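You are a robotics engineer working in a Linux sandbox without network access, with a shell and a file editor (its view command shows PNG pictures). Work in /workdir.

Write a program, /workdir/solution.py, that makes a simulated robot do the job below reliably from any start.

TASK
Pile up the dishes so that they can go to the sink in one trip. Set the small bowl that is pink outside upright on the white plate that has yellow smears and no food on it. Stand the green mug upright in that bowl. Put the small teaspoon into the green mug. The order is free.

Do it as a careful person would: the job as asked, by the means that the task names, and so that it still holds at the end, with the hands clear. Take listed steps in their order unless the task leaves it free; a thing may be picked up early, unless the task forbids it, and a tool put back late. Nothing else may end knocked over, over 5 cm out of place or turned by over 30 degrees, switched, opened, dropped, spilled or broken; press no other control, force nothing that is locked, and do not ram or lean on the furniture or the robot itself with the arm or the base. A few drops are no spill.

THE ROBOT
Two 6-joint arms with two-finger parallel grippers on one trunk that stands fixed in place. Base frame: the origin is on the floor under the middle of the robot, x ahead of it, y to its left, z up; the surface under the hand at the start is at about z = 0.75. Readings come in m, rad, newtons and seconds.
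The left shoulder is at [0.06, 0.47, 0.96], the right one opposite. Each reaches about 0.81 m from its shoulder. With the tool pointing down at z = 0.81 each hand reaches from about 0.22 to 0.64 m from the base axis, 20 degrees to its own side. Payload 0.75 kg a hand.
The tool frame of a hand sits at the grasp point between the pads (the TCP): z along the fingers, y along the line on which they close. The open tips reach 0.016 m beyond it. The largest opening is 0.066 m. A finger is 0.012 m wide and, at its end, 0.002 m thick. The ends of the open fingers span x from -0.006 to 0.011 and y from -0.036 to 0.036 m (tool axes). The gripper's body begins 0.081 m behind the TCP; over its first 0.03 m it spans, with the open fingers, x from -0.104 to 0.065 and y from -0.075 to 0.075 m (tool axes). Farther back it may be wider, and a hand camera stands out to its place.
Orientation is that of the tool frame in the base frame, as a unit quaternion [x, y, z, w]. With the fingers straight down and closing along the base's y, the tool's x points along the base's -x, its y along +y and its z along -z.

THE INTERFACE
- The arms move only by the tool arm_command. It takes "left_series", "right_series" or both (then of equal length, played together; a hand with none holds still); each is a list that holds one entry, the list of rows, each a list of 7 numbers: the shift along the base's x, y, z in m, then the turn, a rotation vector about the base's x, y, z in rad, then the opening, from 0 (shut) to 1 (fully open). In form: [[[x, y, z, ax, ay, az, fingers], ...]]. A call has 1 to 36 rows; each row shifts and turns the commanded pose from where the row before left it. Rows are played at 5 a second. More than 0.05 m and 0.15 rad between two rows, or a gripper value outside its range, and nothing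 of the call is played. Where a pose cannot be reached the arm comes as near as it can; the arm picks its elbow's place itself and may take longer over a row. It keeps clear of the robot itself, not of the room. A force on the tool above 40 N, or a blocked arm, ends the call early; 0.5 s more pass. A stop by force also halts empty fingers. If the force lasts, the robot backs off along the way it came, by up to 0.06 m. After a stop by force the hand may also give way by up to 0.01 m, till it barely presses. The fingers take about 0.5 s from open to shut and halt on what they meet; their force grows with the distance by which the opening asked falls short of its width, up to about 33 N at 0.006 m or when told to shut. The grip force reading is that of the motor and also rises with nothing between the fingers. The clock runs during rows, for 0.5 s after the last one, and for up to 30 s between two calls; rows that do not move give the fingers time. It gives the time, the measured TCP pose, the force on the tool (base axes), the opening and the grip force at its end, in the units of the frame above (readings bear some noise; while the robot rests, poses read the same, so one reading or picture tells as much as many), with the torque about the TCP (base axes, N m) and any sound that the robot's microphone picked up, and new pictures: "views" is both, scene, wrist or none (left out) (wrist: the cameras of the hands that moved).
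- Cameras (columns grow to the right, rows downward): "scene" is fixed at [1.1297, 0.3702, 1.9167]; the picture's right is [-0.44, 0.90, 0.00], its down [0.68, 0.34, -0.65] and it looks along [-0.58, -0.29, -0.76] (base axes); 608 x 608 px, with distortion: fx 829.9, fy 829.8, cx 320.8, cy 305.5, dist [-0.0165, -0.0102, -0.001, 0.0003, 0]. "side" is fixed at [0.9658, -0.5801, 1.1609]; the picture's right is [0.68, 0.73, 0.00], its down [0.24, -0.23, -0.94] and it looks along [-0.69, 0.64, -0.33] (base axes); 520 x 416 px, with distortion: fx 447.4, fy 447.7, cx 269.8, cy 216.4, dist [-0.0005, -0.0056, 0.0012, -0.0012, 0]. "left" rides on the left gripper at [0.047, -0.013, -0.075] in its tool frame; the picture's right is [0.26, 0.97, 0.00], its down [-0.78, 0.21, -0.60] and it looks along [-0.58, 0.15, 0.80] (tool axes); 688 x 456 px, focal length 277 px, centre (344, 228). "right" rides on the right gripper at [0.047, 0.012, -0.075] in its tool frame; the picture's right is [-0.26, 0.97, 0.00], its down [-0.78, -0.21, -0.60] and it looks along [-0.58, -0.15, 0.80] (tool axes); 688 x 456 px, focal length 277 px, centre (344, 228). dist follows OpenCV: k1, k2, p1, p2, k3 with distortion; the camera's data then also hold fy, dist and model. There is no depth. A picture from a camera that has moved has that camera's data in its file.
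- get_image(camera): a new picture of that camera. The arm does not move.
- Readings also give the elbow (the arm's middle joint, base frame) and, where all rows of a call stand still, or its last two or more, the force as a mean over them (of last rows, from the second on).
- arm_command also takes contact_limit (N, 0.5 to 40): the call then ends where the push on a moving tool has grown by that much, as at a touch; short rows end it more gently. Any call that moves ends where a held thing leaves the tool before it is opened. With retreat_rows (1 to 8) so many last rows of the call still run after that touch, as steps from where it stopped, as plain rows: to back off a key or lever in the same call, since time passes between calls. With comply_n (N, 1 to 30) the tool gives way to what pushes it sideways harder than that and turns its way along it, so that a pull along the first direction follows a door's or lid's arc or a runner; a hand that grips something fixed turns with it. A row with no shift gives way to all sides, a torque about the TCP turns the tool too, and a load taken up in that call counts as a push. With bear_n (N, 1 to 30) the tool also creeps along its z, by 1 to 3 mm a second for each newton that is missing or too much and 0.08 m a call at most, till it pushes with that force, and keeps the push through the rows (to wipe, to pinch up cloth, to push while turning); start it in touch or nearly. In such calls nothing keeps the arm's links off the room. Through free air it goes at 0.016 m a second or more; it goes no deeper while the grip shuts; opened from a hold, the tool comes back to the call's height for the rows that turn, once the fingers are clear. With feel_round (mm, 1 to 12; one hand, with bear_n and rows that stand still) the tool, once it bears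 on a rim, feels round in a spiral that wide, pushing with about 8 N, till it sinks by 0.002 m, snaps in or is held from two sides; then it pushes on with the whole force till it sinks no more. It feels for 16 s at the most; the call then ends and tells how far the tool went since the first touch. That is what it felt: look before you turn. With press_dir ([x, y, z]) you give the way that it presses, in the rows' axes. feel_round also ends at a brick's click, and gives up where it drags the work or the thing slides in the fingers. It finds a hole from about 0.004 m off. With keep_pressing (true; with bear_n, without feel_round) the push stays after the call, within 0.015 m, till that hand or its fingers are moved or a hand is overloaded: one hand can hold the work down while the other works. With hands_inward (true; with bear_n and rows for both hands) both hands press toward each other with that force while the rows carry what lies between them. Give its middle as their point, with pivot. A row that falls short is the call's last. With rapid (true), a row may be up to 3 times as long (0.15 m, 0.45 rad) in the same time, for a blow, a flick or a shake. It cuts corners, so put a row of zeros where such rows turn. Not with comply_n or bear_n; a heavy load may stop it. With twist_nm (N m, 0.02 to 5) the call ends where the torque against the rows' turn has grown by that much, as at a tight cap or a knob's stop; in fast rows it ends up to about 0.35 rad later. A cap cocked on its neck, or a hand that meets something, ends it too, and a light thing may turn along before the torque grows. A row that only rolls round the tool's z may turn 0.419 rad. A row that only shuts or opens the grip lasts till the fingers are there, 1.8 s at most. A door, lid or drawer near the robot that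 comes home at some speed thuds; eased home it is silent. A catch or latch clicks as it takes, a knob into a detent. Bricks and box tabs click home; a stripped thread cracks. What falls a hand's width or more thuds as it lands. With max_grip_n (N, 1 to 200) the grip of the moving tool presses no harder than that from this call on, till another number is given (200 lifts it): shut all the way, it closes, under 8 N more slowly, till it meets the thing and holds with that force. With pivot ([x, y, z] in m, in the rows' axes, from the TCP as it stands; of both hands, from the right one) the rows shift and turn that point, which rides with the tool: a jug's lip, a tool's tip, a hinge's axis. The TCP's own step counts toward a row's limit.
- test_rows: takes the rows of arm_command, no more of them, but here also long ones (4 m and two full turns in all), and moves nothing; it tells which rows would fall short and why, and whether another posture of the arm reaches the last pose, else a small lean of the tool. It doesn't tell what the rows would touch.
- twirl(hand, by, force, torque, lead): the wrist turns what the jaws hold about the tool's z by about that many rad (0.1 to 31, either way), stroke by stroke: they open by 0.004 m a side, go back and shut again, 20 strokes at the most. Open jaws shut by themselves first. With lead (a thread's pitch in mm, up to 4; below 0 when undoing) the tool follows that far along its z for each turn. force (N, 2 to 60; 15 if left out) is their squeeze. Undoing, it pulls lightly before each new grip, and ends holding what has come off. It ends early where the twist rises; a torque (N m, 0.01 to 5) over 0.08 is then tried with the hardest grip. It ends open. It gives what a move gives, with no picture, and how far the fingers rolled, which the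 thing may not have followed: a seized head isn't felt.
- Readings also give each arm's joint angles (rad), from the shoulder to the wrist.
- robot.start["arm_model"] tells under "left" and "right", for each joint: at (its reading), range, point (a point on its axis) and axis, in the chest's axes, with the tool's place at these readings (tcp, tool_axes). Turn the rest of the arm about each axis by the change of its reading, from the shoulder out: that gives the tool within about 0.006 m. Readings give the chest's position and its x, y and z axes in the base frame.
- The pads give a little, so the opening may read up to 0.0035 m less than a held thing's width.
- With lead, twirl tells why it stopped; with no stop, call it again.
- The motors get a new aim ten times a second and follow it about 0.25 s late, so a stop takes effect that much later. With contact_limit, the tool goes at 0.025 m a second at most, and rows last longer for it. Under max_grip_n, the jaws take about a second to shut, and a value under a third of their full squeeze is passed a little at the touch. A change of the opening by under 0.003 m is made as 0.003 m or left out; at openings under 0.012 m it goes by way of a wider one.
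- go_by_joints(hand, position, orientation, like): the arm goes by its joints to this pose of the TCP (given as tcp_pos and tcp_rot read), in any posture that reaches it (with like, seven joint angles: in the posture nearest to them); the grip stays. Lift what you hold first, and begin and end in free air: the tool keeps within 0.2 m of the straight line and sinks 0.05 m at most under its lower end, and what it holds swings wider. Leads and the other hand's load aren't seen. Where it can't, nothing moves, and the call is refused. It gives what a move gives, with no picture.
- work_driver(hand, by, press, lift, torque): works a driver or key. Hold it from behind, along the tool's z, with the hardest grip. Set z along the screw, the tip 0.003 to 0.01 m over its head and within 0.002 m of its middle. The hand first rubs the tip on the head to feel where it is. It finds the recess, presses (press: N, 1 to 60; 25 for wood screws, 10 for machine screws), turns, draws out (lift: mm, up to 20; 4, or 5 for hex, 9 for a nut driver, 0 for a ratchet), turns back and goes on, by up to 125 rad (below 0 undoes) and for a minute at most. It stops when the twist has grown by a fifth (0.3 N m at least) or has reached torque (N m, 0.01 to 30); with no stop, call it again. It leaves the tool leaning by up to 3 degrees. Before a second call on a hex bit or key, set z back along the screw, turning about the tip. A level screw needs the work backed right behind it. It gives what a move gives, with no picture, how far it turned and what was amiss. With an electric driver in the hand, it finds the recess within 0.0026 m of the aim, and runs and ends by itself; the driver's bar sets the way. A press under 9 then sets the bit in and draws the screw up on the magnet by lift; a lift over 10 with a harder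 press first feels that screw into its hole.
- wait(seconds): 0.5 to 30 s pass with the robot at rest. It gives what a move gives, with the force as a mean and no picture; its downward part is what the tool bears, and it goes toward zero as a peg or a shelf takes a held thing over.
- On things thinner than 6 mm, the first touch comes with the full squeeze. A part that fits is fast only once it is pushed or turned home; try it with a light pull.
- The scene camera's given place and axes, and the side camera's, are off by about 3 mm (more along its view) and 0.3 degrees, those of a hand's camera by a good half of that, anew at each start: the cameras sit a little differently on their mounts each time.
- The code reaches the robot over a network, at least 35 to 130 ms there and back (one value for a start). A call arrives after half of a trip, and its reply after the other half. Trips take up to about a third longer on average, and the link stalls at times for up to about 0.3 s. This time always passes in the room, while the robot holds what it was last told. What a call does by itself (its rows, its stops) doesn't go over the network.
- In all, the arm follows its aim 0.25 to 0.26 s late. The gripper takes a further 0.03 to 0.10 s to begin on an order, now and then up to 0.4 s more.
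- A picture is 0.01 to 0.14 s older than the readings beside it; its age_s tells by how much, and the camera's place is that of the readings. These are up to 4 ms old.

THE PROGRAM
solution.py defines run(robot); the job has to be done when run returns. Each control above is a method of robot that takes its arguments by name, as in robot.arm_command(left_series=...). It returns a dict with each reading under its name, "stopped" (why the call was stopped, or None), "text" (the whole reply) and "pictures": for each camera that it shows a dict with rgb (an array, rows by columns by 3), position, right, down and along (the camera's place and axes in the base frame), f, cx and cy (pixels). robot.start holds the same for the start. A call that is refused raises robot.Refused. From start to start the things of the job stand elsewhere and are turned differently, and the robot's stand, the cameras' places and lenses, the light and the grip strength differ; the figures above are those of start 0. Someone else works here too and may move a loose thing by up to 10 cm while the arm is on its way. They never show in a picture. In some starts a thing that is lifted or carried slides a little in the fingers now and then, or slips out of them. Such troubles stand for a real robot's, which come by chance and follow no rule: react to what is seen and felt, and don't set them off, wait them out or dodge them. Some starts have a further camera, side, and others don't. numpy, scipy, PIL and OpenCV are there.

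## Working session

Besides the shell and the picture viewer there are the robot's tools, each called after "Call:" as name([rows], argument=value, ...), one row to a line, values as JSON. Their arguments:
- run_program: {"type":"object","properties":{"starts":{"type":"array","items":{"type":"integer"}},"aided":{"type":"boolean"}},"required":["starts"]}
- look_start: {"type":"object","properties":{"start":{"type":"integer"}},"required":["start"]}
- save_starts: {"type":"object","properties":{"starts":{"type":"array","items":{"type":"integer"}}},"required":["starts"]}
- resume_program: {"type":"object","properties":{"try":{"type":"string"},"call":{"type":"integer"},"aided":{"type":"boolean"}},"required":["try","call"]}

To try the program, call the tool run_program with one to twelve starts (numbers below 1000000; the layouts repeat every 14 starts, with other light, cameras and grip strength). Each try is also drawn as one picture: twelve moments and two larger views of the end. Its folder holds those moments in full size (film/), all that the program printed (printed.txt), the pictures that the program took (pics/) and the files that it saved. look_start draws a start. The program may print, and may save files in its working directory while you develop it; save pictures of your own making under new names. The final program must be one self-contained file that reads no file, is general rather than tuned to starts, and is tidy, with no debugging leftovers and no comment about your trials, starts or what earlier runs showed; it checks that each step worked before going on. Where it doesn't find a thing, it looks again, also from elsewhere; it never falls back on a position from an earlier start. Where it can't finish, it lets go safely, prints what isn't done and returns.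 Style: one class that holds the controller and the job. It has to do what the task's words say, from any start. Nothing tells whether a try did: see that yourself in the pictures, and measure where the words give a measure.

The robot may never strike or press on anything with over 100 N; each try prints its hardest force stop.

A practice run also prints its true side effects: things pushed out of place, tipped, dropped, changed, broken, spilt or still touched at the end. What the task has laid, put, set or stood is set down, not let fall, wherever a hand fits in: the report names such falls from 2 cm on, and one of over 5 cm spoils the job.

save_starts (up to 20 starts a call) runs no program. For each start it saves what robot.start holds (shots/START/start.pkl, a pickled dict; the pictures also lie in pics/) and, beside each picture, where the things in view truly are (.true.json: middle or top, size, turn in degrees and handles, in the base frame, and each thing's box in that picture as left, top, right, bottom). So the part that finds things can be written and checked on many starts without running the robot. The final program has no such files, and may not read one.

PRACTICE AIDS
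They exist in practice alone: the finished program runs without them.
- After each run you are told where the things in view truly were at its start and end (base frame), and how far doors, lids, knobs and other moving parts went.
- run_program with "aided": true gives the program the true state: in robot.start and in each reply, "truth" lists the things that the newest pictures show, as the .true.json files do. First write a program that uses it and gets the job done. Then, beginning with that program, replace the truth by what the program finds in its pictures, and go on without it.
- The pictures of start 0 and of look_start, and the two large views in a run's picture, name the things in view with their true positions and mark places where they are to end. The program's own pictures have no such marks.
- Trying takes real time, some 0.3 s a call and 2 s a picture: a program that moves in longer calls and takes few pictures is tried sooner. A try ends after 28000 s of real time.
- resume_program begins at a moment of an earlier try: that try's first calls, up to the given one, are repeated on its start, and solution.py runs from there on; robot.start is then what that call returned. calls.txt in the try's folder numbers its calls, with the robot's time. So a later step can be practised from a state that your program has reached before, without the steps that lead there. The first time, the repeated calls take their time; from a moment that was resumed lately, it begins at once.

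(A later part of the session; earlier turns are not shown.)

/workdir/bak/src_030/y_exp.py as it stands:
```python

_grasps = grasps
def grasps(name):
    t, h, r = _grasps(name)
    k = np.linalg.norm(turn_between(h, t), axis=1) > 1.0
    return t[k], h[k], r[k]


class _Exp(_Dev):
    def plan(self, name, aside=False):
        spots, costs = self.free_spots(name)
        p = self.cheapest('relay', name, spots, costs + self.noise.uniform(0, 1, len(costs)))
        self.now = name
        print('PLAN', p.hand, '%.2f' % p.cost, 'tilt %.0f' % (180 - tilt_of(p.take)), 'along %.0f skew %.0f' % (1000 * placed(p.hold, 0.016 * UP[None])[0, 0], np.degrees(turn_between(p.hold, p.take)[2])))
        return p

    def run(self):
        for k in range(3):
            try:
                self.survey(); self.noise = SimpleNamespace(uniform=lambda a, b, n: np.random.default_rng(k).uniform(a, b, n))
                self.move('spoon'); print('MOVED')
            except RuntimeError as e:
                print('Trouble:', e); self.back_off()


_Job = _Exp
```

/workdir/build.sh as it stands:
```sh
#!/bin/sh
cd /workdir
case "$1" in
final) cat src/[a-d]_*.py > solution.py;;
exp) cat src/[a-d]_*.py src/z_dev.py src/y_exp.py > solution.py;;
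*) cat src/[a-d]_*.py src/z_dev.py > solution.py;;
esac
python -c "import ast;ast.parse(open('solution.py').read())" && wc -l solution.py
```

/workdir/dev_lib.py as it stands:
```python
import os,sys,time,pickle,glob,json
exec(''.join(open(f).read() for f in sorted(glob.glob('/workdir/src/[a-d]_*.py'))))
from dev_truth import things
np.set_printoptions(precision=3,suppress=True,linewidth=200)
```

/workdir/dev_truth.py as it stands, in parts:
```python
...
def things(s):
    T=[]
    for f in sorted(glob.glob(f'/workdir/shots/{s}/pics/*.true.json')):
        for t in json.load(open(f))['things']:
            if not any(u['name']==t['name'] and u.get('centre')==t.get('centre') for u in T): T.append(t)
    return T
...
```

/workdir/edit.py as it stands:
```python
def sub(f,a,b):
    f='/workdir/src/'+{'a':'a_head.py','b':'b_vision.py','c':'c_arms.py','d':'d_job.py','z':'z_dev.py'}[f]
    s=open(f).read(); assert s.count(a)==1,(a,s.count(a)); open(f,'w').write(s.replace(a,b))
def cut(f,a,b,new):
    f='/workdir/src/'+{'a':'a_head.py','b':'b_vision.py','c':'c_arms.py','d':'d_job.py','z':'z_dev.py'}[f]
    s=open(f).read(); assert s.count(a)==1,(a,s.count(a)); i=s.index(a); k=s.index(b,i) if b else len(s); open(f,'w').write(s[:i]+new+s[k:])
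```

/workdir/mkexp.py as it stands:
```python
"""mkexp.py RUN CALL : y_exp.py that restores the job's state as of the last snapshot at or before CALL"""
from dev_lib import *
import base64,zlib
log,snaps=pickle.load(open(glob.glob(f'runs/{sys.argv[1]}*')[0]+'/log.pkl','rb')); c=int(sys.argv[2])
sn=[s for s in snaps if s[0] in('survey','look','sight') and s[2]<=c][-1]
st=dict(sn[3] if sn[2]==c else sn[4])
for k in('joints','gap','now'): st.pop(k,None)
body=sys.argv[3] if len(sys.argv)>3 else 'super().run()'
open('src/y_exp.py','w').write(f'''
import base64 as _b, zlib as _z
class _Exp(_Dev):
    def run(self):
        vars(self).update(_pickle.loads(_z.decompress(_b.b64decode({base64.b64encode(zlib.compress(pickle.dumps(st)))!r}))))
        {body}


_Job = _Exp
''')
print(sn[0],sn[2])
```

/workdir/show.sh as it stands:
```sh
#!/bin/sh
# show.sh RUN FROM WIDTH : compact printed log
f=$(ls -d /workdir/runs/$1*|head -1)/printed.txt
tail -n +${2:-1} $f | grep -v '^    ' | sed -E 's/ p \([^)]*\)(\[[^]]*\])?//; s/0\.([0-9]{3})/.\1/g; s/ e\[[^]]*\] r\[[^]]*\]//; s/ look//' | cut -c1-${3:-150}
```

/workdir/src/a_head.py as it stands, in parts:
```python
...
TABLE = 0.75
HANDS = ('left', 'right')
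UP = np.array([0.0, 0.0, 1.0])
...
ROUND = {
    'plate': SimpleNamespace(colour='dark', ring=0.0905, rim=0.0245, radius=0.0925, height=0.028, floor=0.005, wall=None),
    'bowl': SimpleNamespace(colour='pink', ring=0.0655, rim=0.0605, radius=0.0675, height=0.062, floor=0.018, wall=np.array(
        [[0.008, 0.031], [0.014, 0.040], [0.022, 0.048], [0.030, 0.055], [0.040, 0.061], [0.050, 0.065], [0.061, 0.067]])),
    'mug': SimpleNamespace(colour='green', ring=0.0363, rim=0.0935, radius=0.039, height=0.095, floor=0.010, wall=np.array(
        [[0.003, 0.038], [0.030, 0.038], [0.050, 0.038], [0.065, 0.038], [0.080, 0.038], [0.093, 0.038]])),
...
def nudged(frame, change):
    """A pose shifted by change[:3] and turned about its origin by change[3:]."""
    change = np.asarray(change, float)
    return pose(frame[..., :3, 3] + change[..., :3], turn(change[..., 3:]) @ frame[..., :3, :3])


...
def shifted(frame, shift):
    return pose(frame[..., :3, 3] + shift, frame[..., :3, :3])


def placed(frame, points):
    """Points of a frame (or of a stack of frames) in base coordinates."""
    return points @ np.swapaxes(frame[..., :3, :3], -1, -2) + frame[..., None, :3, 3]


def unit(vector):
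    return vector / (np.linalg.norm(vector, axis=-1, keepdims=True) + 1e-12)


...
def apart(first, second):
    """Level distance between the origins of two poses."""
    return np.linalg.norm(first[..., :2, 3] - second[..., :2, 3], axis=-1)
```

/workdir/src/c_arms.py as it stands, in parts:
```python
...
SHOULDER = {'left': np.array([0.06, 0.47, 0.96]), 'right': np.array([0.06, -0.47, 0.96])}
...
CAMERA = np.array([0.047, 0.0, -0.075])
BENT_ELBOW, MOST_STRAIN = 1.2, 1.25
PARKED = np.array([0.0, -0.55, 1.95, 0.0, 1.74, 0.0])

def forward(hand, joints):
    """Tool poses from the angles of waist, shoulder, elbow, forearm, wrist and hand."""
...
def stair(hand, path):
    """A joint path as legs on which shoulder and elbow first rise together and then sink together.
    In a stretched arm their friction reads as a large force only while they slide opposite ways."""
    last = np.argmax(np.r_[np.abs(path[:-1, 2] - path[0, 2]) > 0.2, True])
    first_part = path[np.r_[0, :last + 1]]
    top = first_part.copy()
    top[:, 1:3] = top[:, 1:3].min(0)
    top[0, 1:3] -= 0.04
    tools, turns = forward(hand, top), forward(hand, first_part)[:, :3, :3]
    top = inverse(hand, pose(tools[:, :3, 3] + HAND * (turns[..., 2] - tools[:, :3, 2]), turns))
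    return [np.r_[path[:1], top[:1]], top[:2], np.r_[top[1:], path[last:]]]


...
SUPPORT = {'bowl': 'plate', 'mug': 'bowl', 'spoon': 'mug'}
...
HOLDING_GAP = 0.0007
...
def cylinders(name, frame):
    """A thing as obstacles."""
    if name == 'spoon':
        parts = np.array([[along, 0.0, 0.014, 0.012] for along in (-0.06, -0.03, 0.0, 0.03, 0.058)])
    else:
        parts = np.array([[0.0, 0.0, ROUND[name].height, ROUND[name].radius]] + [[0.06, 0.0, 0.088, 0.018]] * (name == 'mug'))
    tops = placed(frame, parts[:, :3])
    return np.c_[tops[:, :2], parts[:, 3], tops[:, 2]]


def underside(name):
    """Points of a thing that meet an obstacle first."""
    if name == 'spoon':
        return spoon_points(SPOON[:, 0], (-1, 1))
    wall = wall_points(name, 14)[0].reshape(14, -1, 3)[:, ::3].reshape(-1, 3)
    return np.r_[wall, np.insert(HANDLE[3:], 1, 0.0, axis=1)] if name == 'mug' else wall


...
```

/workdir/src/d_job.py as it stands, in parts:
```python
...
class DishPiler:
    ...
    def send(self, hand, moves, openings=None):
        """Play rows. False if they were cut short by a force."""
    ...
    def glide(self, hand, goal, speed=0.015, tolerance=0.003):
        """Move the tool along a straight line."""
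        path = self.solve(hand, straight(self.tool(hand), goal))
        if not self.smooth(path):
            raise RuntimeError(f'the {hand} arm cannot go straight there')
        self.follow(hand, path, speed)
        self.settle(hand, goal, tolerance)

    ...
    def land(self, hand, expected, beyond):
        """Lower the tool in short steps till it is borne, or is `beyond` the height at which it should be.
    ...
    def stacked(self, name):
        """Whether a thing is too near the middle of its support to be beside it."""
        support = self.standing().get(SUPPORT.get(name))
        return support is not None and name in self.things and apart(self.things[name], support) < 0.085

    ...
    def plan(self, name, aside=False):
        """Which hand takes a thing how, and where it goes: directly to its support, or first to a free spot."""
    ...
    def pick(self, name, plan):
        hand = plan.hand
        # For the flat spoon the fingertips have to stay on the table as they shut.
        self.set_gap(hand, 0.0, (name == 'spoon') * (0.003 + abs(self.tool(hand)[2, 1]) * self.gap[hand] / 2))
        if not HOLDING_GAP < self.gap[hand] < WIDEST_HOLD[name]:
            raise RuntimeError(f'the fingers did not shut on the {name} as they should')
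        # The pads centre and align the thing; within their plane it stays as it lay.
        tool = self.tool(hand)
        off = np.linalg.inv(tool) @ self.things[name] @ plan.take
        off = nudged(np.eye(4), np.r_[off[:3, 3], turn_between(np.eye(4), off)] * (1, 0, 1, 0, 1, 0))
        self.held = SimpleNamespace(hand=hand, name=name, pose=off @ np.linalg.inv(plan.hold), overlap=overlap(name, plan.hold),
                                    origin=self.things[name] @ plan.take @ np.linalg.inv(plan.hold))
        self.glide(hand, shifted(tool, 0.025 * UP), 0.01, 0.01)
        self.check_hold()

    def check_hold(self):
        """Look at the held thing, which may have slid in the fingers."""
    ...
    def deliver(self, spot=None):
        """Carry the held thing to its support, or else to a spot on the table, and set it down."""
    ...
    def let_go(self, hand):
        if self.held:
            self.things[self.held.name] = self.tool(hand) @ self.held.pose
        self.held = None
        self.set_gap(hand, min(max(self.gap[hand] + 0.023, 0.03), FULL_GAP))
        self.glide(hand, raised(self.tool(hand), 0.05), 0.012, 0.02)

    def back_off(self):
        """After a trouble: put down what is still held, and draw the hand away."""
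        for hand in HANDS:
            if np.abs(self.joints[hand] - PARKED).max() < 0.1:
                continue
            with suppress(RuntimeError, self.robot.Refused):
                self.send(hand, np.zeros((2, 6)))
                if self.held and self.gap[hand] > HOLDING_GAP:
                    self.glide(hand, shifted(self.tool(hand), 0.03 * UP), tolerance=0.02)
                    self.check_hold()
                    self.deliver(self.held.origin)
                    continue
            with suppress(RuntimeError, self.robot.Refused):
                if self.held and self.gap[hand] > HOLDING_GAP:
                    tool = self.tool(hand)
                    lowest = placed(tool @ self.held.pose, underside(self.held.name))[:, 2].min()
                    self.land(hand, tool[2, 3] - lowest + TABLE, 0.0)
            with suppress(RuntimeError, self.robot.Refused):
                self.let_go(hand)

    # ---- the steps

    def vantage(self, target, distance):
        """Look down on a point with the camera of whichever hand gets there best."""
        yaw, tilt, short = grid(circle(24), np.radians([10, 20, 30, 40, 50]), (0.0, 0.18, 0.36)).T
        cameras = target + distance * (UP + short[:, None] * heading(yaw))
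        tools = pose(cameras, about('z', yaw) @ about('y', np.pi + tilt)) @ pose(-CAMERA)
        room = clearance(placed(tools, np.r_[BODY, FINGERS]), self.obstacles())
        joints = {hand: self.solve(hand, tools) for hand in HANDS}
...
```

```bash
cd /workdir && cat dev_k7.py | head -30; python dev_k7.py | tail -40 | cut -c1-170
```

```text
from dev_view import *
# every loss of a held thing: where, from what height, gap before
for d in sorted(glob.glob('runs/*/log.pkl')):
    tag=d.split('/')[1]
    if int(tag[:3])<int(sys.argv[1]): continue
    R=Run(tag); prev=None; shut=None; rows_since=0
    for n,name,kw,rep in R.log:
        if name!='arm_command': continue
        h='left' if 'left_series' in kw else 'right'; rows=np.array(kw[h+'_series'][0]); g=rep[h+'_finger_gap']
        if rows[0,6]>0.02 and rows[-1,6]<0.01: shut=(n,rep['clock'],np.array(rep[h+'_tcp_pos']),g)
        if rep['stopped'] and 'left the tool' in rep['stopped'] and shut:
            p=np.array(rep[h+'_tcp_pos']); T=rep['truth']; T=T['things'] if isinstance(T,dict) else T
            near=min([t for t in T if t['name'] in('mug','small bowl','teaspoon')],key=lambda t:np.linalg.norm((np.array(t['centre'])-shut[2])[:2]) + (0.2 if (t['name']=='teaspoon')!=(shut[2][2]<0.79) else 0))
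            print(tag[1:],n,near['name'],'g at shut %.1f before %.1f'%(1000*shut[3],1000*prev),'t %.1f'%(rep['clock']-shut[1]),'moved',np.round(1000*(p-shut[2])),'T',near['tilt'])
        prev=gTraceback (most recent call last):
  File "/workdir/dev_k7.py", line 5, in <module>
    if int(tag[:3])<int(sys.argv[1]): continue
                        ~~~~~~~~^^^
IndexError: list index out of range
```

```bash
cd /workdir && python dev_k7.py 5 2>&1 | tail -40 | cut -c1-170
```

```text
13_start33 287 teaspoon g at shut 6.9 before 6.9 t 5.2 moved [-17.  19.  83.] T 13
13_start37 58 mug g at shut 7.0 before 3.9 t 11.2 moved [-163. -114.  102.] T 89
13_start41 94 teaspoon g at shut 6.5 before 6.5 t 5.5 moved [-37.   1.  45.] T 5
14_start44 123 small bowl g at shut 44.0 before 38.6 t 32.3 moved [ -33. -285.  251.] T 0
14_start47 220 teaspoon g at shut 2.3 before 2.3 t 1.7 moved [-2. -2.  6.] T 18
15_start60 86 teaspoon g at shut 6.8 before 6.8 t 4.4 moved [-2. -2. 22.] T 13
15_start63 96 teaspoon g at shut 2.1 before 1.3 t 6.5 moved [-1.  1. 16.] T 13
16_start54 103 teaspoon g at shut 8.1 before 8.1 t 27.4 moved [-320.   35.  128.] T 62
16_start64 158 teaspoon g at shut 7.0 before 7.0 t 2.6 moved [-1. -1. 20.] T 0
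16_start77 50 mug g at shut 6.3 before 5.0 t 7.1 moved [-66. -71.  54.] T 0
17_start85 140 teaspoon g at shut 7.7 before 7.7 t 6.9 moved [-107.   48.  146.] T 176
17_start85 166 teaspoon g at shut 8.1 before 8.1 t 5.0 moved [16.  8. 96.] T 178
17_start87 19 small bowl g at shut 8.9 before 8.9 t 7.3 moved [ 17. -96.  47.] T 0
17_start87 127 teaspoon g at shut 5.2 before 5.3 t 9.6 moved [-126.  -80.   62.] T 19
17_start88 19 small bowl g at shut 9.7 before 9.7 t 5.6 moved [ -36. -106.   41.] T 0
17_start88 194 teaspoon g at shut 8.0 before 8.0 t 2.1 moved [-4.  1. 16.] T 13
17_start89 107 teaspoon g at shut 7.8 before 1.5 t 14.9 moved [ 2. -1. 31.] T 18
17_start89 134 teaspoon g at shut 8.4 before 8.4 t 4.3 moved [ 5.  5. 51.] T 5
17_start89 164 teaspoon g at shut 8.1 before 8.1 t 5.9 moved [ 6.  4. 54.] T 18
17_start89 189 teaspoon g at shut 7.8 before 7.8 t 5.7 moved [  1.   4. 113.] T 1
17_start91 121 teaspoon g at shut 0.0 before 40.9 t 0.0 moved [0. 0. 0.] T 2
17_start92 60 mug g at shut 8.3 before 7.7 t 7.2 moved [ 4.  1. 37.] T 0
17_start93 111 teaspoon g at shut 8.1 before 8.1 t 5.1 moved [ 7.  2. 48.] T 13
17_start93 140 teaspoon g at shut 7.8 before 7.8 t 10.8 moved [-155.   64.  183.] T 18
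17_start94 96 teaspoon g at shut 8.5 before 8.5 t 2.4 moved [-1. -2. 15.] T 18
25_start102 180 teaspoon g at shut 6.2 before 6.2 t 10.3 moved [-97. 119. 215.] T 18
25_start105 56 mug g at shut 6.5 before 6.4 t 6.7 moved [-87. -86.  59.] T 0
28_start110 93 teaspoon g at shut 1.4 before 1.4 t 4.6 moved [-1. -0. 23.] T 5
28_start113 72 mug g at shut 5.7 before 4.6 t 17.1 moved [-60.  -9.  61.] T 0
Traceback (most recent call last):
  File "/workdir/dev_k7.py", line 6, in <module>
    R=Run(tag); prev=None; shut=None; rows_since=0
  File "/workdir/dev_view.py", line 6, in __init__
    s.dir=glob.glob(f'/workdir/runs/{tag}*')[0]; s.log,s.snaps=pickle.load(open(s.dir+'/log.pkl','rb'))
                                                               ~~~~~~~~~~~^^^^^^^^^^^^^^^^^^^^^^^^^^^^^
EOFError: Ran out of input
```

```bash
cd /workdir && rm -f runs/03[456]_start127/log.pkl; python - <<'E'
from edit import *
sub('c','''    last = np.argmax(np.r_[np.abs(path[:-1, 2]''','''    if path[0, 2] < LIFTING_ELBOW - 0.08:
        return [path]
    last = np.argmax(np.r_[np.abs(path[:-1, 2]''')
sub('c','''BENT_ELBOW, MOST_STRAIN = 1.2, 1.25
''','''MOST_STRAIN = 1.25
# Elbow angles below which friction can pass for a collision, and below which a dish cannot be lifted.
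STRETCHED_ELBOW, LIFTING_ELBOW = 1.2, 0.8
''')
sub('d','BENT_ELBOW','STRETCHED_ELBOW')
cut('d','''        self.held = SimpleNamespace(hand=hand, name=name, pose=off''','''        self.check_hold()

    def check_hold''','''        origin = self.things[name] @ plan.take @ np.linalg.inv(plan.hold)
        if name in ROUND and self.joints[hand][2] < LIFTING_ELBOW and not self.stacked(name):
            # A dish that is too far out to be lifted is first slid nearer.
            inward = 0.04 * unit((SHOULDER[hand] - tool[:3, 3]) * (1, 1, 0))
            self.glide(hand, shifted(tool, inward), 0.03, 0.02)
            origin = shifted(origin, inward)
        self.held = SimpleNamespace(hand=hand, name=name, pose=off @ np.linalg.inv(plan.hold),
                                    overlap=overlap(name, plan.hold), origin=origin)
        self.glide(hand, shifted(self.tool(hand), 0.025 * UP), 0.01, 0.01)
''')
sub('d','''        if name == 'spoon':
            usable &= ~hanging | (placed(holds, 0.016 * UP[None])[:, 0, 0] < -0.008)
''','''        if name == 'spoon':
            usable &= ~hanging | (placed(holds, 0.016 * UP[None])[:, 0, 0] < -0.008)
        else:
            usable &= (joints[0, ..., 2] > LIFTING_ELBOW / most) | (frames[:, 2:3, 3] < TABLE + 0.003)
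''')
cut('d','''    def back_off(self):''','''    # ---- the steps''','''    def put_back(self, hand):
        self.glide(hand, shifted(self.tool(hand), 0.03 * UP), tolerance=0.02)
        self.check_hold()
        self.deliver(self.held.origin)

    def put_down(self, hand):
        tool = self.tool(hand)
        self.land(hand, tool[2, 3] + TABLE - placed(tool @ self.held.pose, underside(self.held.name))[:, 2].min(), 0.0)
        self.let_go(hand)

    def back_off(self):
        """After a trouble: put what is still held back, or else straight down, and draw the hand away."""
        for hand in HANDS:
            if np.abs(self.joints[hand] - PARKED).max() < 0.1:
                continue
            for remedy in (self.put_back, self.put_back, self.put_down, self.put_down, self.let_go):
                with suppress(RuntimeError, self.robot.Refused):
                    self.send(hand, np.zeros((2, 6)))
                    (remedy if self.held and self.gap[hand] > HOLDING_GAP else self.let_go)(hand)
                    break

''')
E
python mkexp.py 031_start127 54 && ./build.sh exp
```

```text
survey 54
1707 solution.py
```

Call:
resume_program(try="031_start127", call=54, aided=true)

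```text
start 127: the program ran to its end; ended at 265 s after 117 calls; force stops 0; side effects: none; picture: runs/037_start127/film.png
truly, at the start (base frame, m): small bowl middle [0.316, 0.138, 0.781], turned -136.0 degrees; curry plate middle [0.348, -0.159, 0.764], turned -64.0 degrees; mug middle [0.606, -0.073, 0.797], turned -130.0 degrees; teaspoon middle [0.613, -0.237, 0.757], turned -27.0 degrees; tumbler middle [0.53, 0.295, 0.796], turned -90.0 degrees; toothpick holder middle [0.279, -0.361, 0.764], turned -46.0 degrees; holder cap middle [0.255, -0.384, 0.764], turned -49.0 degrees; mug middle [0.665, 0.275, 0.797], turned 110.0 degrees
truly, at the end (base frame, m): small bowl middle [0.354, -0.154, 0.786], turned 168.0 degrees; curry plate middle [0.349, -0.162, 0.764], turned -63.0 degrees; mug middle [0.356, -0.161, 0.821], turned -77.0 degrees; teaspoon middle [0.334, -0.142, 0.843], turned -61.0 degrees; jug lid middle [0.482, -0.602, 0.97], turned 28.0 degrees; holder cap middle [0.255, -0.384, 0.764], turned -49.0 degrees; toothpick holder middle [0.279, -0.361, 0.764], turned -46.0 degrees; water jug middle [0.46, -0.614, 0.859], turned 28.0 degrees; yoghurt plate middle [0.296, -0.705, 0.764], turned -15.0 degrees; jug lid middle [0.551, -0.77, 0.997], turned 2.0 degrees
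                                                                                                                                                                                                                                                                                                                                                                                                                                                                                                                                                                                                                                                                                                                                                                                                                                                                                                                                                                                                                                                                                                                                                                                                                                                                                                                                                                                                                                                                                                                                                                                                                                                                                                                                                                                                                                                                                                                                                                                                                                                                                                                                                                                                                                                                                                                                                                                                                                                                                                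                          
TILTS {'b': 0, 'p': 0, 'm': 5, 's': 98}
END calls 117 clock 264.8 cpu 18
```

```bash
cd /workdir && ./show.sh 037_start127 1 130 | head -24; python dev_f4.py 037_start127 12 30
```

```text
1 90s SURVEY m (.705 -.059 .750 t0)[-9 2 0 T0] b (.344 -.158 .755 t0)[-10 1 -0 T0] s (.607 -.233 .750 t0)[-6 4 0 T0]
UNDONE ['mug', 'spoon']
PLAN mug right 23.80 relay elbow 0.61 tilt 58 58 
4 97s r S:bmp W:m g.0420 m (.705 -.059 .750 t0)[-8 2 0 T0]
7 101s r S:bmp W:m g.0420 m (.705 -.059 .750 t0)[-8 2 0 T0]
11 107s r S:bmp W:m g.0420 m (.705 -.059 .750 t0)[-8 2 0 T0]
17 115s r S:bmp W:m g.0067 m* (.677 -.074 .767 t4)[-3 -1 -3 T8]
22 124s r S:bmp W:m g.0067 m* (.369 .050 .776 t1)[0 4 -1 T7]
25 126s r S:bmp W:m g.0067 m* (.369 .051 .772 t1)[-2 3 0 T6]
32 land [10.3  8.2  6.1  1.5  1.3  0.9  0.8]
36 144s SURVEY m (.364 .054 .750 t0)[-8 1 0 T0] b (.344 -.158 .755 t0)[-10 1 -0 T0] s (.607 -.234 .750 t0)[-6 3 0 T0]
UNDONE ['mug', 'spoon']
PLAN mug right 1.36 direct elbow 1.08 tilt 10 10 
39 150s r S:bmp W:m g.0420 m (.364 .054 .750 t0)[-9 1 1 T0]
42 153s r S:bmp W:m g.0420 m (.364 .054 .750 t0)[-9 1 0 T0]
48 159s r S:bmp W:m g.0420 m (.364 .054 .750 t0)[-9 1 0 T0]
53 167s r S:bmp W:m g.0050 m* (.363 .049 .781 t1)[-8 -0 -0 T1]
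57 176s r S:bmp W:bmp g.0050 m* (.332 -.143 .844 t6)[-7 3 2 T6]
60 178s r S:bmp W:bmp g.0050 m* (.342 -.151 .842 t2)[-7 0 2 T1]
64 182s r S:bmp W:bmp g.0050 m* (.342 -.151 .796 t1)[-7 -1 4 T2]
70 land [8.8 6.8 4.3 3.4 2.8 2.6]
74 200s SURVEY m (.340 -.139 .774 t5)[-11 -0 -1 T5] b (.344 -.153 .755 t0)[-10 1 0 T0] s (.607 -.234 .750 t0)[-6 3 0 T0]
UNDONE ['spoon']
PLAN spoon right 0.72 direct elbow 1.08 tilt 18 54 along -33 skew 0
12 r 5 dq [ 0 -2 -4] el 0.65 z 0.852 |F| 11 tau [-3.7 -1.2] beyond [ 29 -74  36] 
13 r 9 dq [-197  400 -113] el 1.05 z 0.855 |F| 23 tau [ 4.4 -0.5] beyond [-26 -26  11] 
14 r 7 dq [-23  12  21] el 1.06 z 0.857 |F| 17 tau [7.5 2.4] beyond [-49 -48  17] 
15 r 4 dq [-16 -16   3] el 1.05 z 0.875 |F| 12 tau [6.4 3.2] beyond [-51 -54  15] 
18 r 30 dq [-392  702  166] el 1.75 z 0.892 |F| 22 tau [ 5.2 -1.4] beyond [-47 -16   4] 
19 r 2 dq [ 1 10 -3] el 1.76 z 0.889 |F| 6 tau [ 0.1 -1.2] beyond [ -7 -22  -6] 
20 r 2 dq [ 6  0 -9] el 1.76 z 0.883 |F| 18 tau [-1.3  3.1] beyond [  1 -38   0] 
23 r 3 dq [ 15 -21  -9] el 1.74 z 0.877 |F| 17 tau [-0.8  3.2] beyond [ -4 -38  -3] 
26 r 4 dq [26 -8 -8] el 1.73 z 0.866 |F| 17 tau [-1.9  2.6] beyond [ -4 -34  -6] 
27 r 2 dq [ 7 -2  0] el 1.73 z 0.864 |F| 10 tau [-1.4  1.2] beyond [ -1 -32   0] 
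28 r 2 dq [6 0 0] el 1.73 z 0.862 |F| 3 tau [-1. -0.] beyond [  0 -29   4] 
29 r 2 dq [8 0 3] el 1.73 z 0.857 |F| 7 tau [-2.   0.1] beyond [  1 -29   5] 
30 r 2 dq [4 0 3] el 1.73 z 0.857 |F| 16 tau [-3.6  1. ] beyond [  6 -25   1] 
```

```bash
cd /workdir && cat > src/y_drop.txt <<'E'

class _Exp(_Dev):
    def run(self):
        rng = np.random.default_rng(int(abs(self.robot.start['left_tcp_pos'][0] * 1e4 + self.robot.start['right_tcp_pos'][1] * 1e8)))
        self.target = TARGETS[rng.integers(len(TARGETS))]; self.where = rng.uniform(*RANGE); self.armed = False
        super().run()

    def carry(self, goals, height):
        self.armed = self.held.name == self.target and len(goals) > 1
        try:
            return super().carry(goals, height)
        finally:
            self.armed = False

    def follow(self, hand, path, speed):
        if self.armed and self.target:
            path = np.atleast_2d(path)
            d = apart(nudged(forward(hand, path), self.error[hand]) @ self.held.pose, self.things[SUPPORT[self.target]])
            if (d < self.where).any():
                super().follow(hand, path[:np.argmax(d < self.where) + 1], speed)
                print('INJECT', self.target, 'at %.3f' % self.where, 'z %.3f' % (self.tool(hand) @ self.held.pose)[2, 3]); self.target = None
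                self.send(hand, np.zeros((3, 6)), [0.22, 0.22, 0.22]); 
                with suppress(RuntimeError): self.send(hand, np.zeros((3, 6)))
                raise RuntimeError('injected slip')
        super().follow(hand, path, speed)


_Job = _Exp
E
(echo "TARGETS, RANGE = ('bowl', 'mug', 'mug'), (0.04, 0.16)"; cat src/y_drop.txt) > src/y_exp.py; ./build.sh exp
```

```text
1727 solution.py
```

Call:
run_program(starts=[131,132,133,134,135,136], aided=true)

```text
start 131: the program ran to its end; ended at 255 s after 143 calls; force stops 0; side effects: shelf mug tipped; shelf mug was dropped, not set down; mug was let fall 10 cm into its place; picture: runs/038_start131/film.png
truly, at the start (base frame, m): small bowl middle [0.389, 0.251, 0.781], turned 11.0 degrees; curry plate middle [0.382, -0.108, 0.764], turned -100.0 degrees; mug middle [0.454, 0.084, 0.797], turned -3.0 degrees; teaspoon middle [0.619, -0.108, 0.757], turned 7.0 degrees; tumbler middle [0.53, 0.345, 0.796], turned -90.0 degrees; toothpick holder middle [0.279, -0.311, 0.764], turned -46.0 degrees; bread crumb middle [0.61, 0.2, 0.752], turned -90.0 degrees; holder cap middle [0.255, -0.334, 0.764], turned -49.0 degrees; mug middle [0.665, 0.325, 0.797], turned 110.0 degrees
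truly, at the end (base frame, m): small bowl middle [0.382, -0.12, 0.786], turned -31.0 degrees; curry plate middle [0.382, -0.109, 0.764], turned -100.0 degrees; mug middle [0.447, 0.108, 0.781], turned -31.0 degrees; teaspoon middle [0.619, -0.108, 0.757], turned 7.0 degrees; jug lid middle [0.482, -0.552, 0.97], turned 28.0 degrees; water jug middle [0.46, -0.564, 0.859], turned 28.0 degrees; holder cap middle [0.255, -0.334, 0.764], turned -49.0 degrees; toothpick holder middle [0.279, -0.311, 0.764], turned -46.0 degrees; yoghurt plate middle [0.296, -0.655, 0.764], turned -15.0 degrees; jug lid middle [0.551, -0.72, 0.997], turned 2.0 degrees; tumbler middle [0.53, 0.345, 0.796], turned -90.0 degrees
                                                                                                                                                                                                                                                                                                                                                                                                                                                                                                                                                                                                                                                                                                                                                                                                                                                                                                                                                                                                                                                                                                                                                                                                                                                                                                                                                                                                                                                                                                                                                                                                                                                                                                                                                   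                                                                                                                                                                                                                                                                                                                                                                                                                                                                                                                                                                                                                                                                                                                                                                       
TILTS {'b': 0, 'p': 0, 'm': 89, 's': 0}
END calls 143 clock 255.2 cpu 23

start 132: the program ran to its end; ended at 228 s after 120 calls; force stops 0; side effects: shelf mug tipped; shelf mug was dropped, not set down; mug was let fall 9 cm into its place; picture: runs/038_start132/film.png
truly, at the start (base frame, m): small bowl middle [0.33, 0.241, 0.781], turned 34.0 degrees; curry plate middle [0.288, -0.006, 0.764], turned -61.0 degrees; mug middle [0.659, 0.148, 0.797], turned 59.0 degrees; teaspoon middle [0.577, -0.072, 0.757], turned -107.0 degrees; toothpick holder middle [0.279, -0.211, 0.764], turned -46.0 degrees; holder cap middle [0.254, -0.234, 0.764], turned -49.0 degrees; tumbler middle [0.53, 0.445, 0.796], turned -90.0 degrees; bread crumb middle [0.61, 0.3, 0.752], turned -90.0 degrees; jug lid middle [0.482, -0.452, 0.97], turned 28.0 degrees; mug middle [0.665, 0.425, 0.797], turned 110.0 degrees; chicken scrap middle [0.63, -0.282, 0.765], turned -117.0 degrees
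truly, at the end (base frame, m): small bowl middle [0.269, -0.017, 0.786], turned 17.0 degrees; curry plate middle [0.288, -0.006, 0.764], turned -61.0 degrees; mug middle [0.465, 0.134, 0.781], turned -90.0 degrees; teaspoon middle [0.577, -0.072, 0.757], turned -107.0 degrees; jug lid middle [0.482, -0.452, 0.97], turned 28.0 degrees; water jug middle [0.46, -0.464, 0.859], turned 28.0 degrees; yoghurt plate middle [0.296, -0.555, 0.764], turned -15.0 degrees; jug lid middle [0.551, -0.62, 0.997], turned 2.0 degrees; holder cap middle [0.254, -0.234, 0.764], turned -49.0 degrees; water jug middle [0.529, -0.621, 0.869], turned 2.0 degrees; toothpick holder middle [0.279, -0.211, 0.764], turned -46.0 degrees; tumbler middle [0.53, 0.445, 0.796], turned -90.0 degrees
                                                                                                                                                                                                                                                                                                                                                                                                                                                                                                                                                                                                                                                                                                                                                                                                                                                                                                                                                                                                                                                                                                                                                                                                                                                                                                                                                                                                                                                                                                                                                                                                                                                                                    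                                                                                                                                                                                                                                                                                                                                                                                                                                                                                                                                                                                                                                                                                                                                                                                                                                      
TILTS {'b': 0, 'p': 0, 'm': 89, 's': 0}
END calls 120 clock 228.0 cpu 18

start 133: the program ran to its end; ended at 239 s after 171 calls; force stops 0; side effects: none; picture: runs/038_start133/film.png
truly, at the start (base frame, m): small bowl middle [0.257, 0.155, 0.781], turned 169.0 degrees; curry plate middle [0.286, -0.118, 0.764], turned -103.0 degrees; mug middle [0.519, 0.141, 0.797], turned 76.0 degrees; teaspoon middle [0.576, -0.16, 0.757], turned -47.0 degrees; toothpick holder middle [0.279, -0.311, 0.764], turned -46.0 degrees; holder cap middle [0.254, -0.334, 0.764], turned -49.0 degrees; tumbler middle [0.53, 0.345, 0.796], turned -90.0 degrees
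truly, at the end (base frame, m): small bowl middle [0.286, -0.118, 0.786], turned -168.0 degrees; curry plate middle [0.287, -0.118, 0.764], turned -102.0 degrees; mug middle [0.293, -0.112, 0.821], turned 48.0 degrees; teaspoon middle [0.267, -0.137, 0.839], turned 28.0 degrees; jug lid middle [0.482, -0.552, 0.97], turned 28.0 degrees; water jug middle [0.46, -0.564, 0.859], turned 28.0 degrees; holder cap middle [0.254, -0.334, 0.764], turned -49.0 degrees; toothpick holder middle [0.279, -0.311, 0.764], turned -46.0 degrees; yoghurt plate middle [0.296, -0.655, 0.764], turned -15.0 degrees; jug lid middle [0.551, -0.72, 0.997], turned 2.0 degrees; tumbler middle [0.53, 0.345, 0.796], turned -90.0 degrees
                                                                                                                                                                                                                                                                                                                                                                                                                                                                                                                                                                                                                                                                                                                                                                                                                                                                                                                                                                                                                                                                                                                                                                                                                                                                                                                                                                                                                                                                                                                                                                                                                                                                                                                                                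                                                                                                                                                                                                                                                                                                                                                                                                                                                                                                                                                                                                                                                                                                                                                                         
TILTS {'b': 0, 'p': 0, 'm': 5, 's': 126}
END calls 171 clock 239.0 cpu 22

start 134: the program ran to its end; ended at 166 s after 89 calls; force stops 0; side effects: small bowl was let fall 5 cm into its place; picture: runs/038_start134/film.png
truly, at the start (base frame, m): small bowl middle [0.278, 0.146, 0.781], turned 94.0 degrees; curry plate middle [0.34, -0.224, 0.764], turned -120.0 degrees; mug middle [0.648, -0.099, 0.797], turned -139.0 degrees; teaspoon middle [0.621, -0.366, 0.757], turned -176.0 degrees; tumbler middle [0.53, 0.245, 0.796], turned -90.0 degrees; toothpick holder middle [0.279, -0.411, 0.764], turned -46.0 degrees; bread crumb middle [0.61, 0.1, 0.752], turned -90.0 degrees; holder cap middle [0.255, -0.434, 0.764], turned -49.0 degrees; mug middle [0.665, 0.225, 0.797], turned 110.0 degrees
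truly, at the end (base frame, m): small bowl middle [0.315, -0.099, 0.792], turned 85.0 degrees; curry plate middle [0.341, -0.225, 0.764], turned -119.0 degrees; mug middle [0.648, -0.099, 0.797], turned -139.0 degrees; teaspoon middle [0.621, -0.366, 0.757], turned -176.0 degrees; jug lid middle [0.482, -0.652, 0.97], turned 28.0 degrees; holder cap middle [0.255, -0.434, 0.764], turned -49.0 degrees; toothpick holder middle [0.279, -0.411, 0.764], turned -46.0 degrees; water jug middle [0.46, -0.664, 0.859], turned 28.0 degrees; yoghurt plate middle [0.296, -0.755, 0.764], turned -15.0 degrees
                                                                                                                                                                                                                                                                                                                                                                                                                                                                                                                                                                                                                                                                                                                                                                                                                                                                                                                                                                                                                                                                                                                                                                                                                                                                                                                                                                                                                                                                                                                                                                                                                                                                                                                                                                                                                                                                   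                                                                                                                                                                                                                                                                                                                                                                                                                                                                                                                                                                                                                                                        
TILTS {'b': 30, 'p': 0, 'm': 0, 's': 0}
END calls 89 clock 165.5 cpu 15

start 135: the program ran to its end; ended at 281 s after 169 calls; force stops 0; side effects: shelf mug tipped; shelf mug was dropped, not set down; mug was let fall 10 cm into its place; picture: runs/038_start135/film.png
truly, at the start (base frame, m): small bowl middle [0.328, 0.2, 0.781], turned -44.0 degrees; curry plate middle [0.303, -0.177, 0.764], turned -85.0 degrees; mug middle [0.566, 0.007, 0.797], turned 92.0 degrees; teaspoon middle [0.56, -0.215, 0.757], turned 66.0 degrees; toothpick holder middle [0.279, -0.361, 0.764], turned -46.0 degrees; holder cap middle [0.255, -0.384, 0.764], turned -49.0 degrees; tumbler middle [0.53, 0.295, 0.796], turned -90.0 degrees
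truly, at the end (base frame, m): small bowl middle [0.308, -0.172, 0.786], turned -29.0 degrees; curry plate middle [0.303, -0.177, 0.764], turned -84.0 degrees; mug middle [0.453, -0.031, 0.781], turned 136.0 degrees; teaspoon middle [0.56, -0.215, 0.757], turned 66.0 degrees; jug lid middle [0.482, -0.602, 0.97], turned 28.0 degrees; holder cap middle [0.255, -0.384, 0.764], turned -49.0 degrees; water jug middle [0.46, -0.614, 0.859], turned 28.0 degrees; toothpick holder middle [0.279, -0.361, 0.764], turned -46.0 degrees; yoghurt plate middle [0.296, -0.705, 0.764], turned -15.0 degrees; jug lid middle [0.551, -0.77, 0.997], turned 2.0 degrees
                                                                                                                                                                                                                                                                                                                                                                                                                                                                                                                                                                                                                                                                                                                                                                                                                                                                                                                                                                                                                                                                                                                                                                                                                                                                                                                                                                                                                                                                                                                                                                                                                                                                                                                                                                                                             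                                                                                                                                                                                                                                                                                                                                                                                                                                                                                                                                                                                                                                                                                                             
TILTS {'b': 0, 'p': 0, 'm': 89, 's': 0}
END calls 169 clock 281.1 cpu 26

start 136: the program ran to its end; ended at 260 s after 155 calls; force stops 0; side effects: shelf mug tipped; shelf mug was dropped, not set down; mug was let fall 8 cm into its place; picture: runs/038_start136/film.png
truly, at the start (base frame, m): small bowl middle [0.278, -0.033, 0.781], turned 32.0 degrees; curry plate middle [0.342, -0.304, 0.764], turned 53.0 degrees; mug middle [0.524, -0.231, 0.797], turned -90.0 degrees; teaspoon middle [0.616, -0.245, 0.757], turned 98.0 degrees; tumbler middle [0.53, 0.145, 0.796], turned -90.0 degrees; toothpick holder middle [0.279, -0.511, 0.764], turned -46.0 degrees; bread crumb middle [0.598, -0.003, 0.752], turned 60.0 degrees; bread crumb middle [0.61, 0.0, 0.752], turned -90.0 degrees; holder cap middle [0.255, -0.534, 0.764], turned -49.0 degrees; bread crumb middle [0.614, -0.013, 0.752], turned -40.0 degrees; bread crumb middle [0.617, 0.011, 0.752], turned 10.0 degrees
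truly, at the end (base frame, m): small bowl middle [0.343, -0.301, 0.786], turned 0.0 degrees; curry plate middle [0.342, -0.304, 0.764], turned 53.0 degrees; mug middle [0.575, -0.192, 0.783], turned -34.0 degrees; teaspoon middle [0.625, -0.253, 0.757], turned 93.0 degrees; toothpick holder middle [0.279, -0.511, 0.764], turned -46.0 degrees; holder cap middle [0.255, -0.534, 0.764], turned -49.0 degrees; jug lid middle [0.482, -0.752, 0.97], turned 28.0 degrees; water jug middle [0.46, -0.764, 0.859], turned 28.0 degrees
                                                                                                                                                                                                                                                                                                                                                                                                                                                                                                                                                                                                                                                                                                                                                                                                                                                                                                                                                                                                                                                                                                                                                                                                                                                                                                                                                                                                                                                                                                                                                                                                                                                                                                                                                                                                                                                                                                                                            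                                                                                                                                                                                                                                                                                                                                                                                                                                                                                                                                                                             
TILTS {'b': 0, 'p': 0, 'm': 89, 's': 13}
END calls 155 clock 259.5 cpu 23
```

```bash
cd /workdir && ./build.sh final && cp -r src bak/src_039
```

```text
1581 solution.py
```

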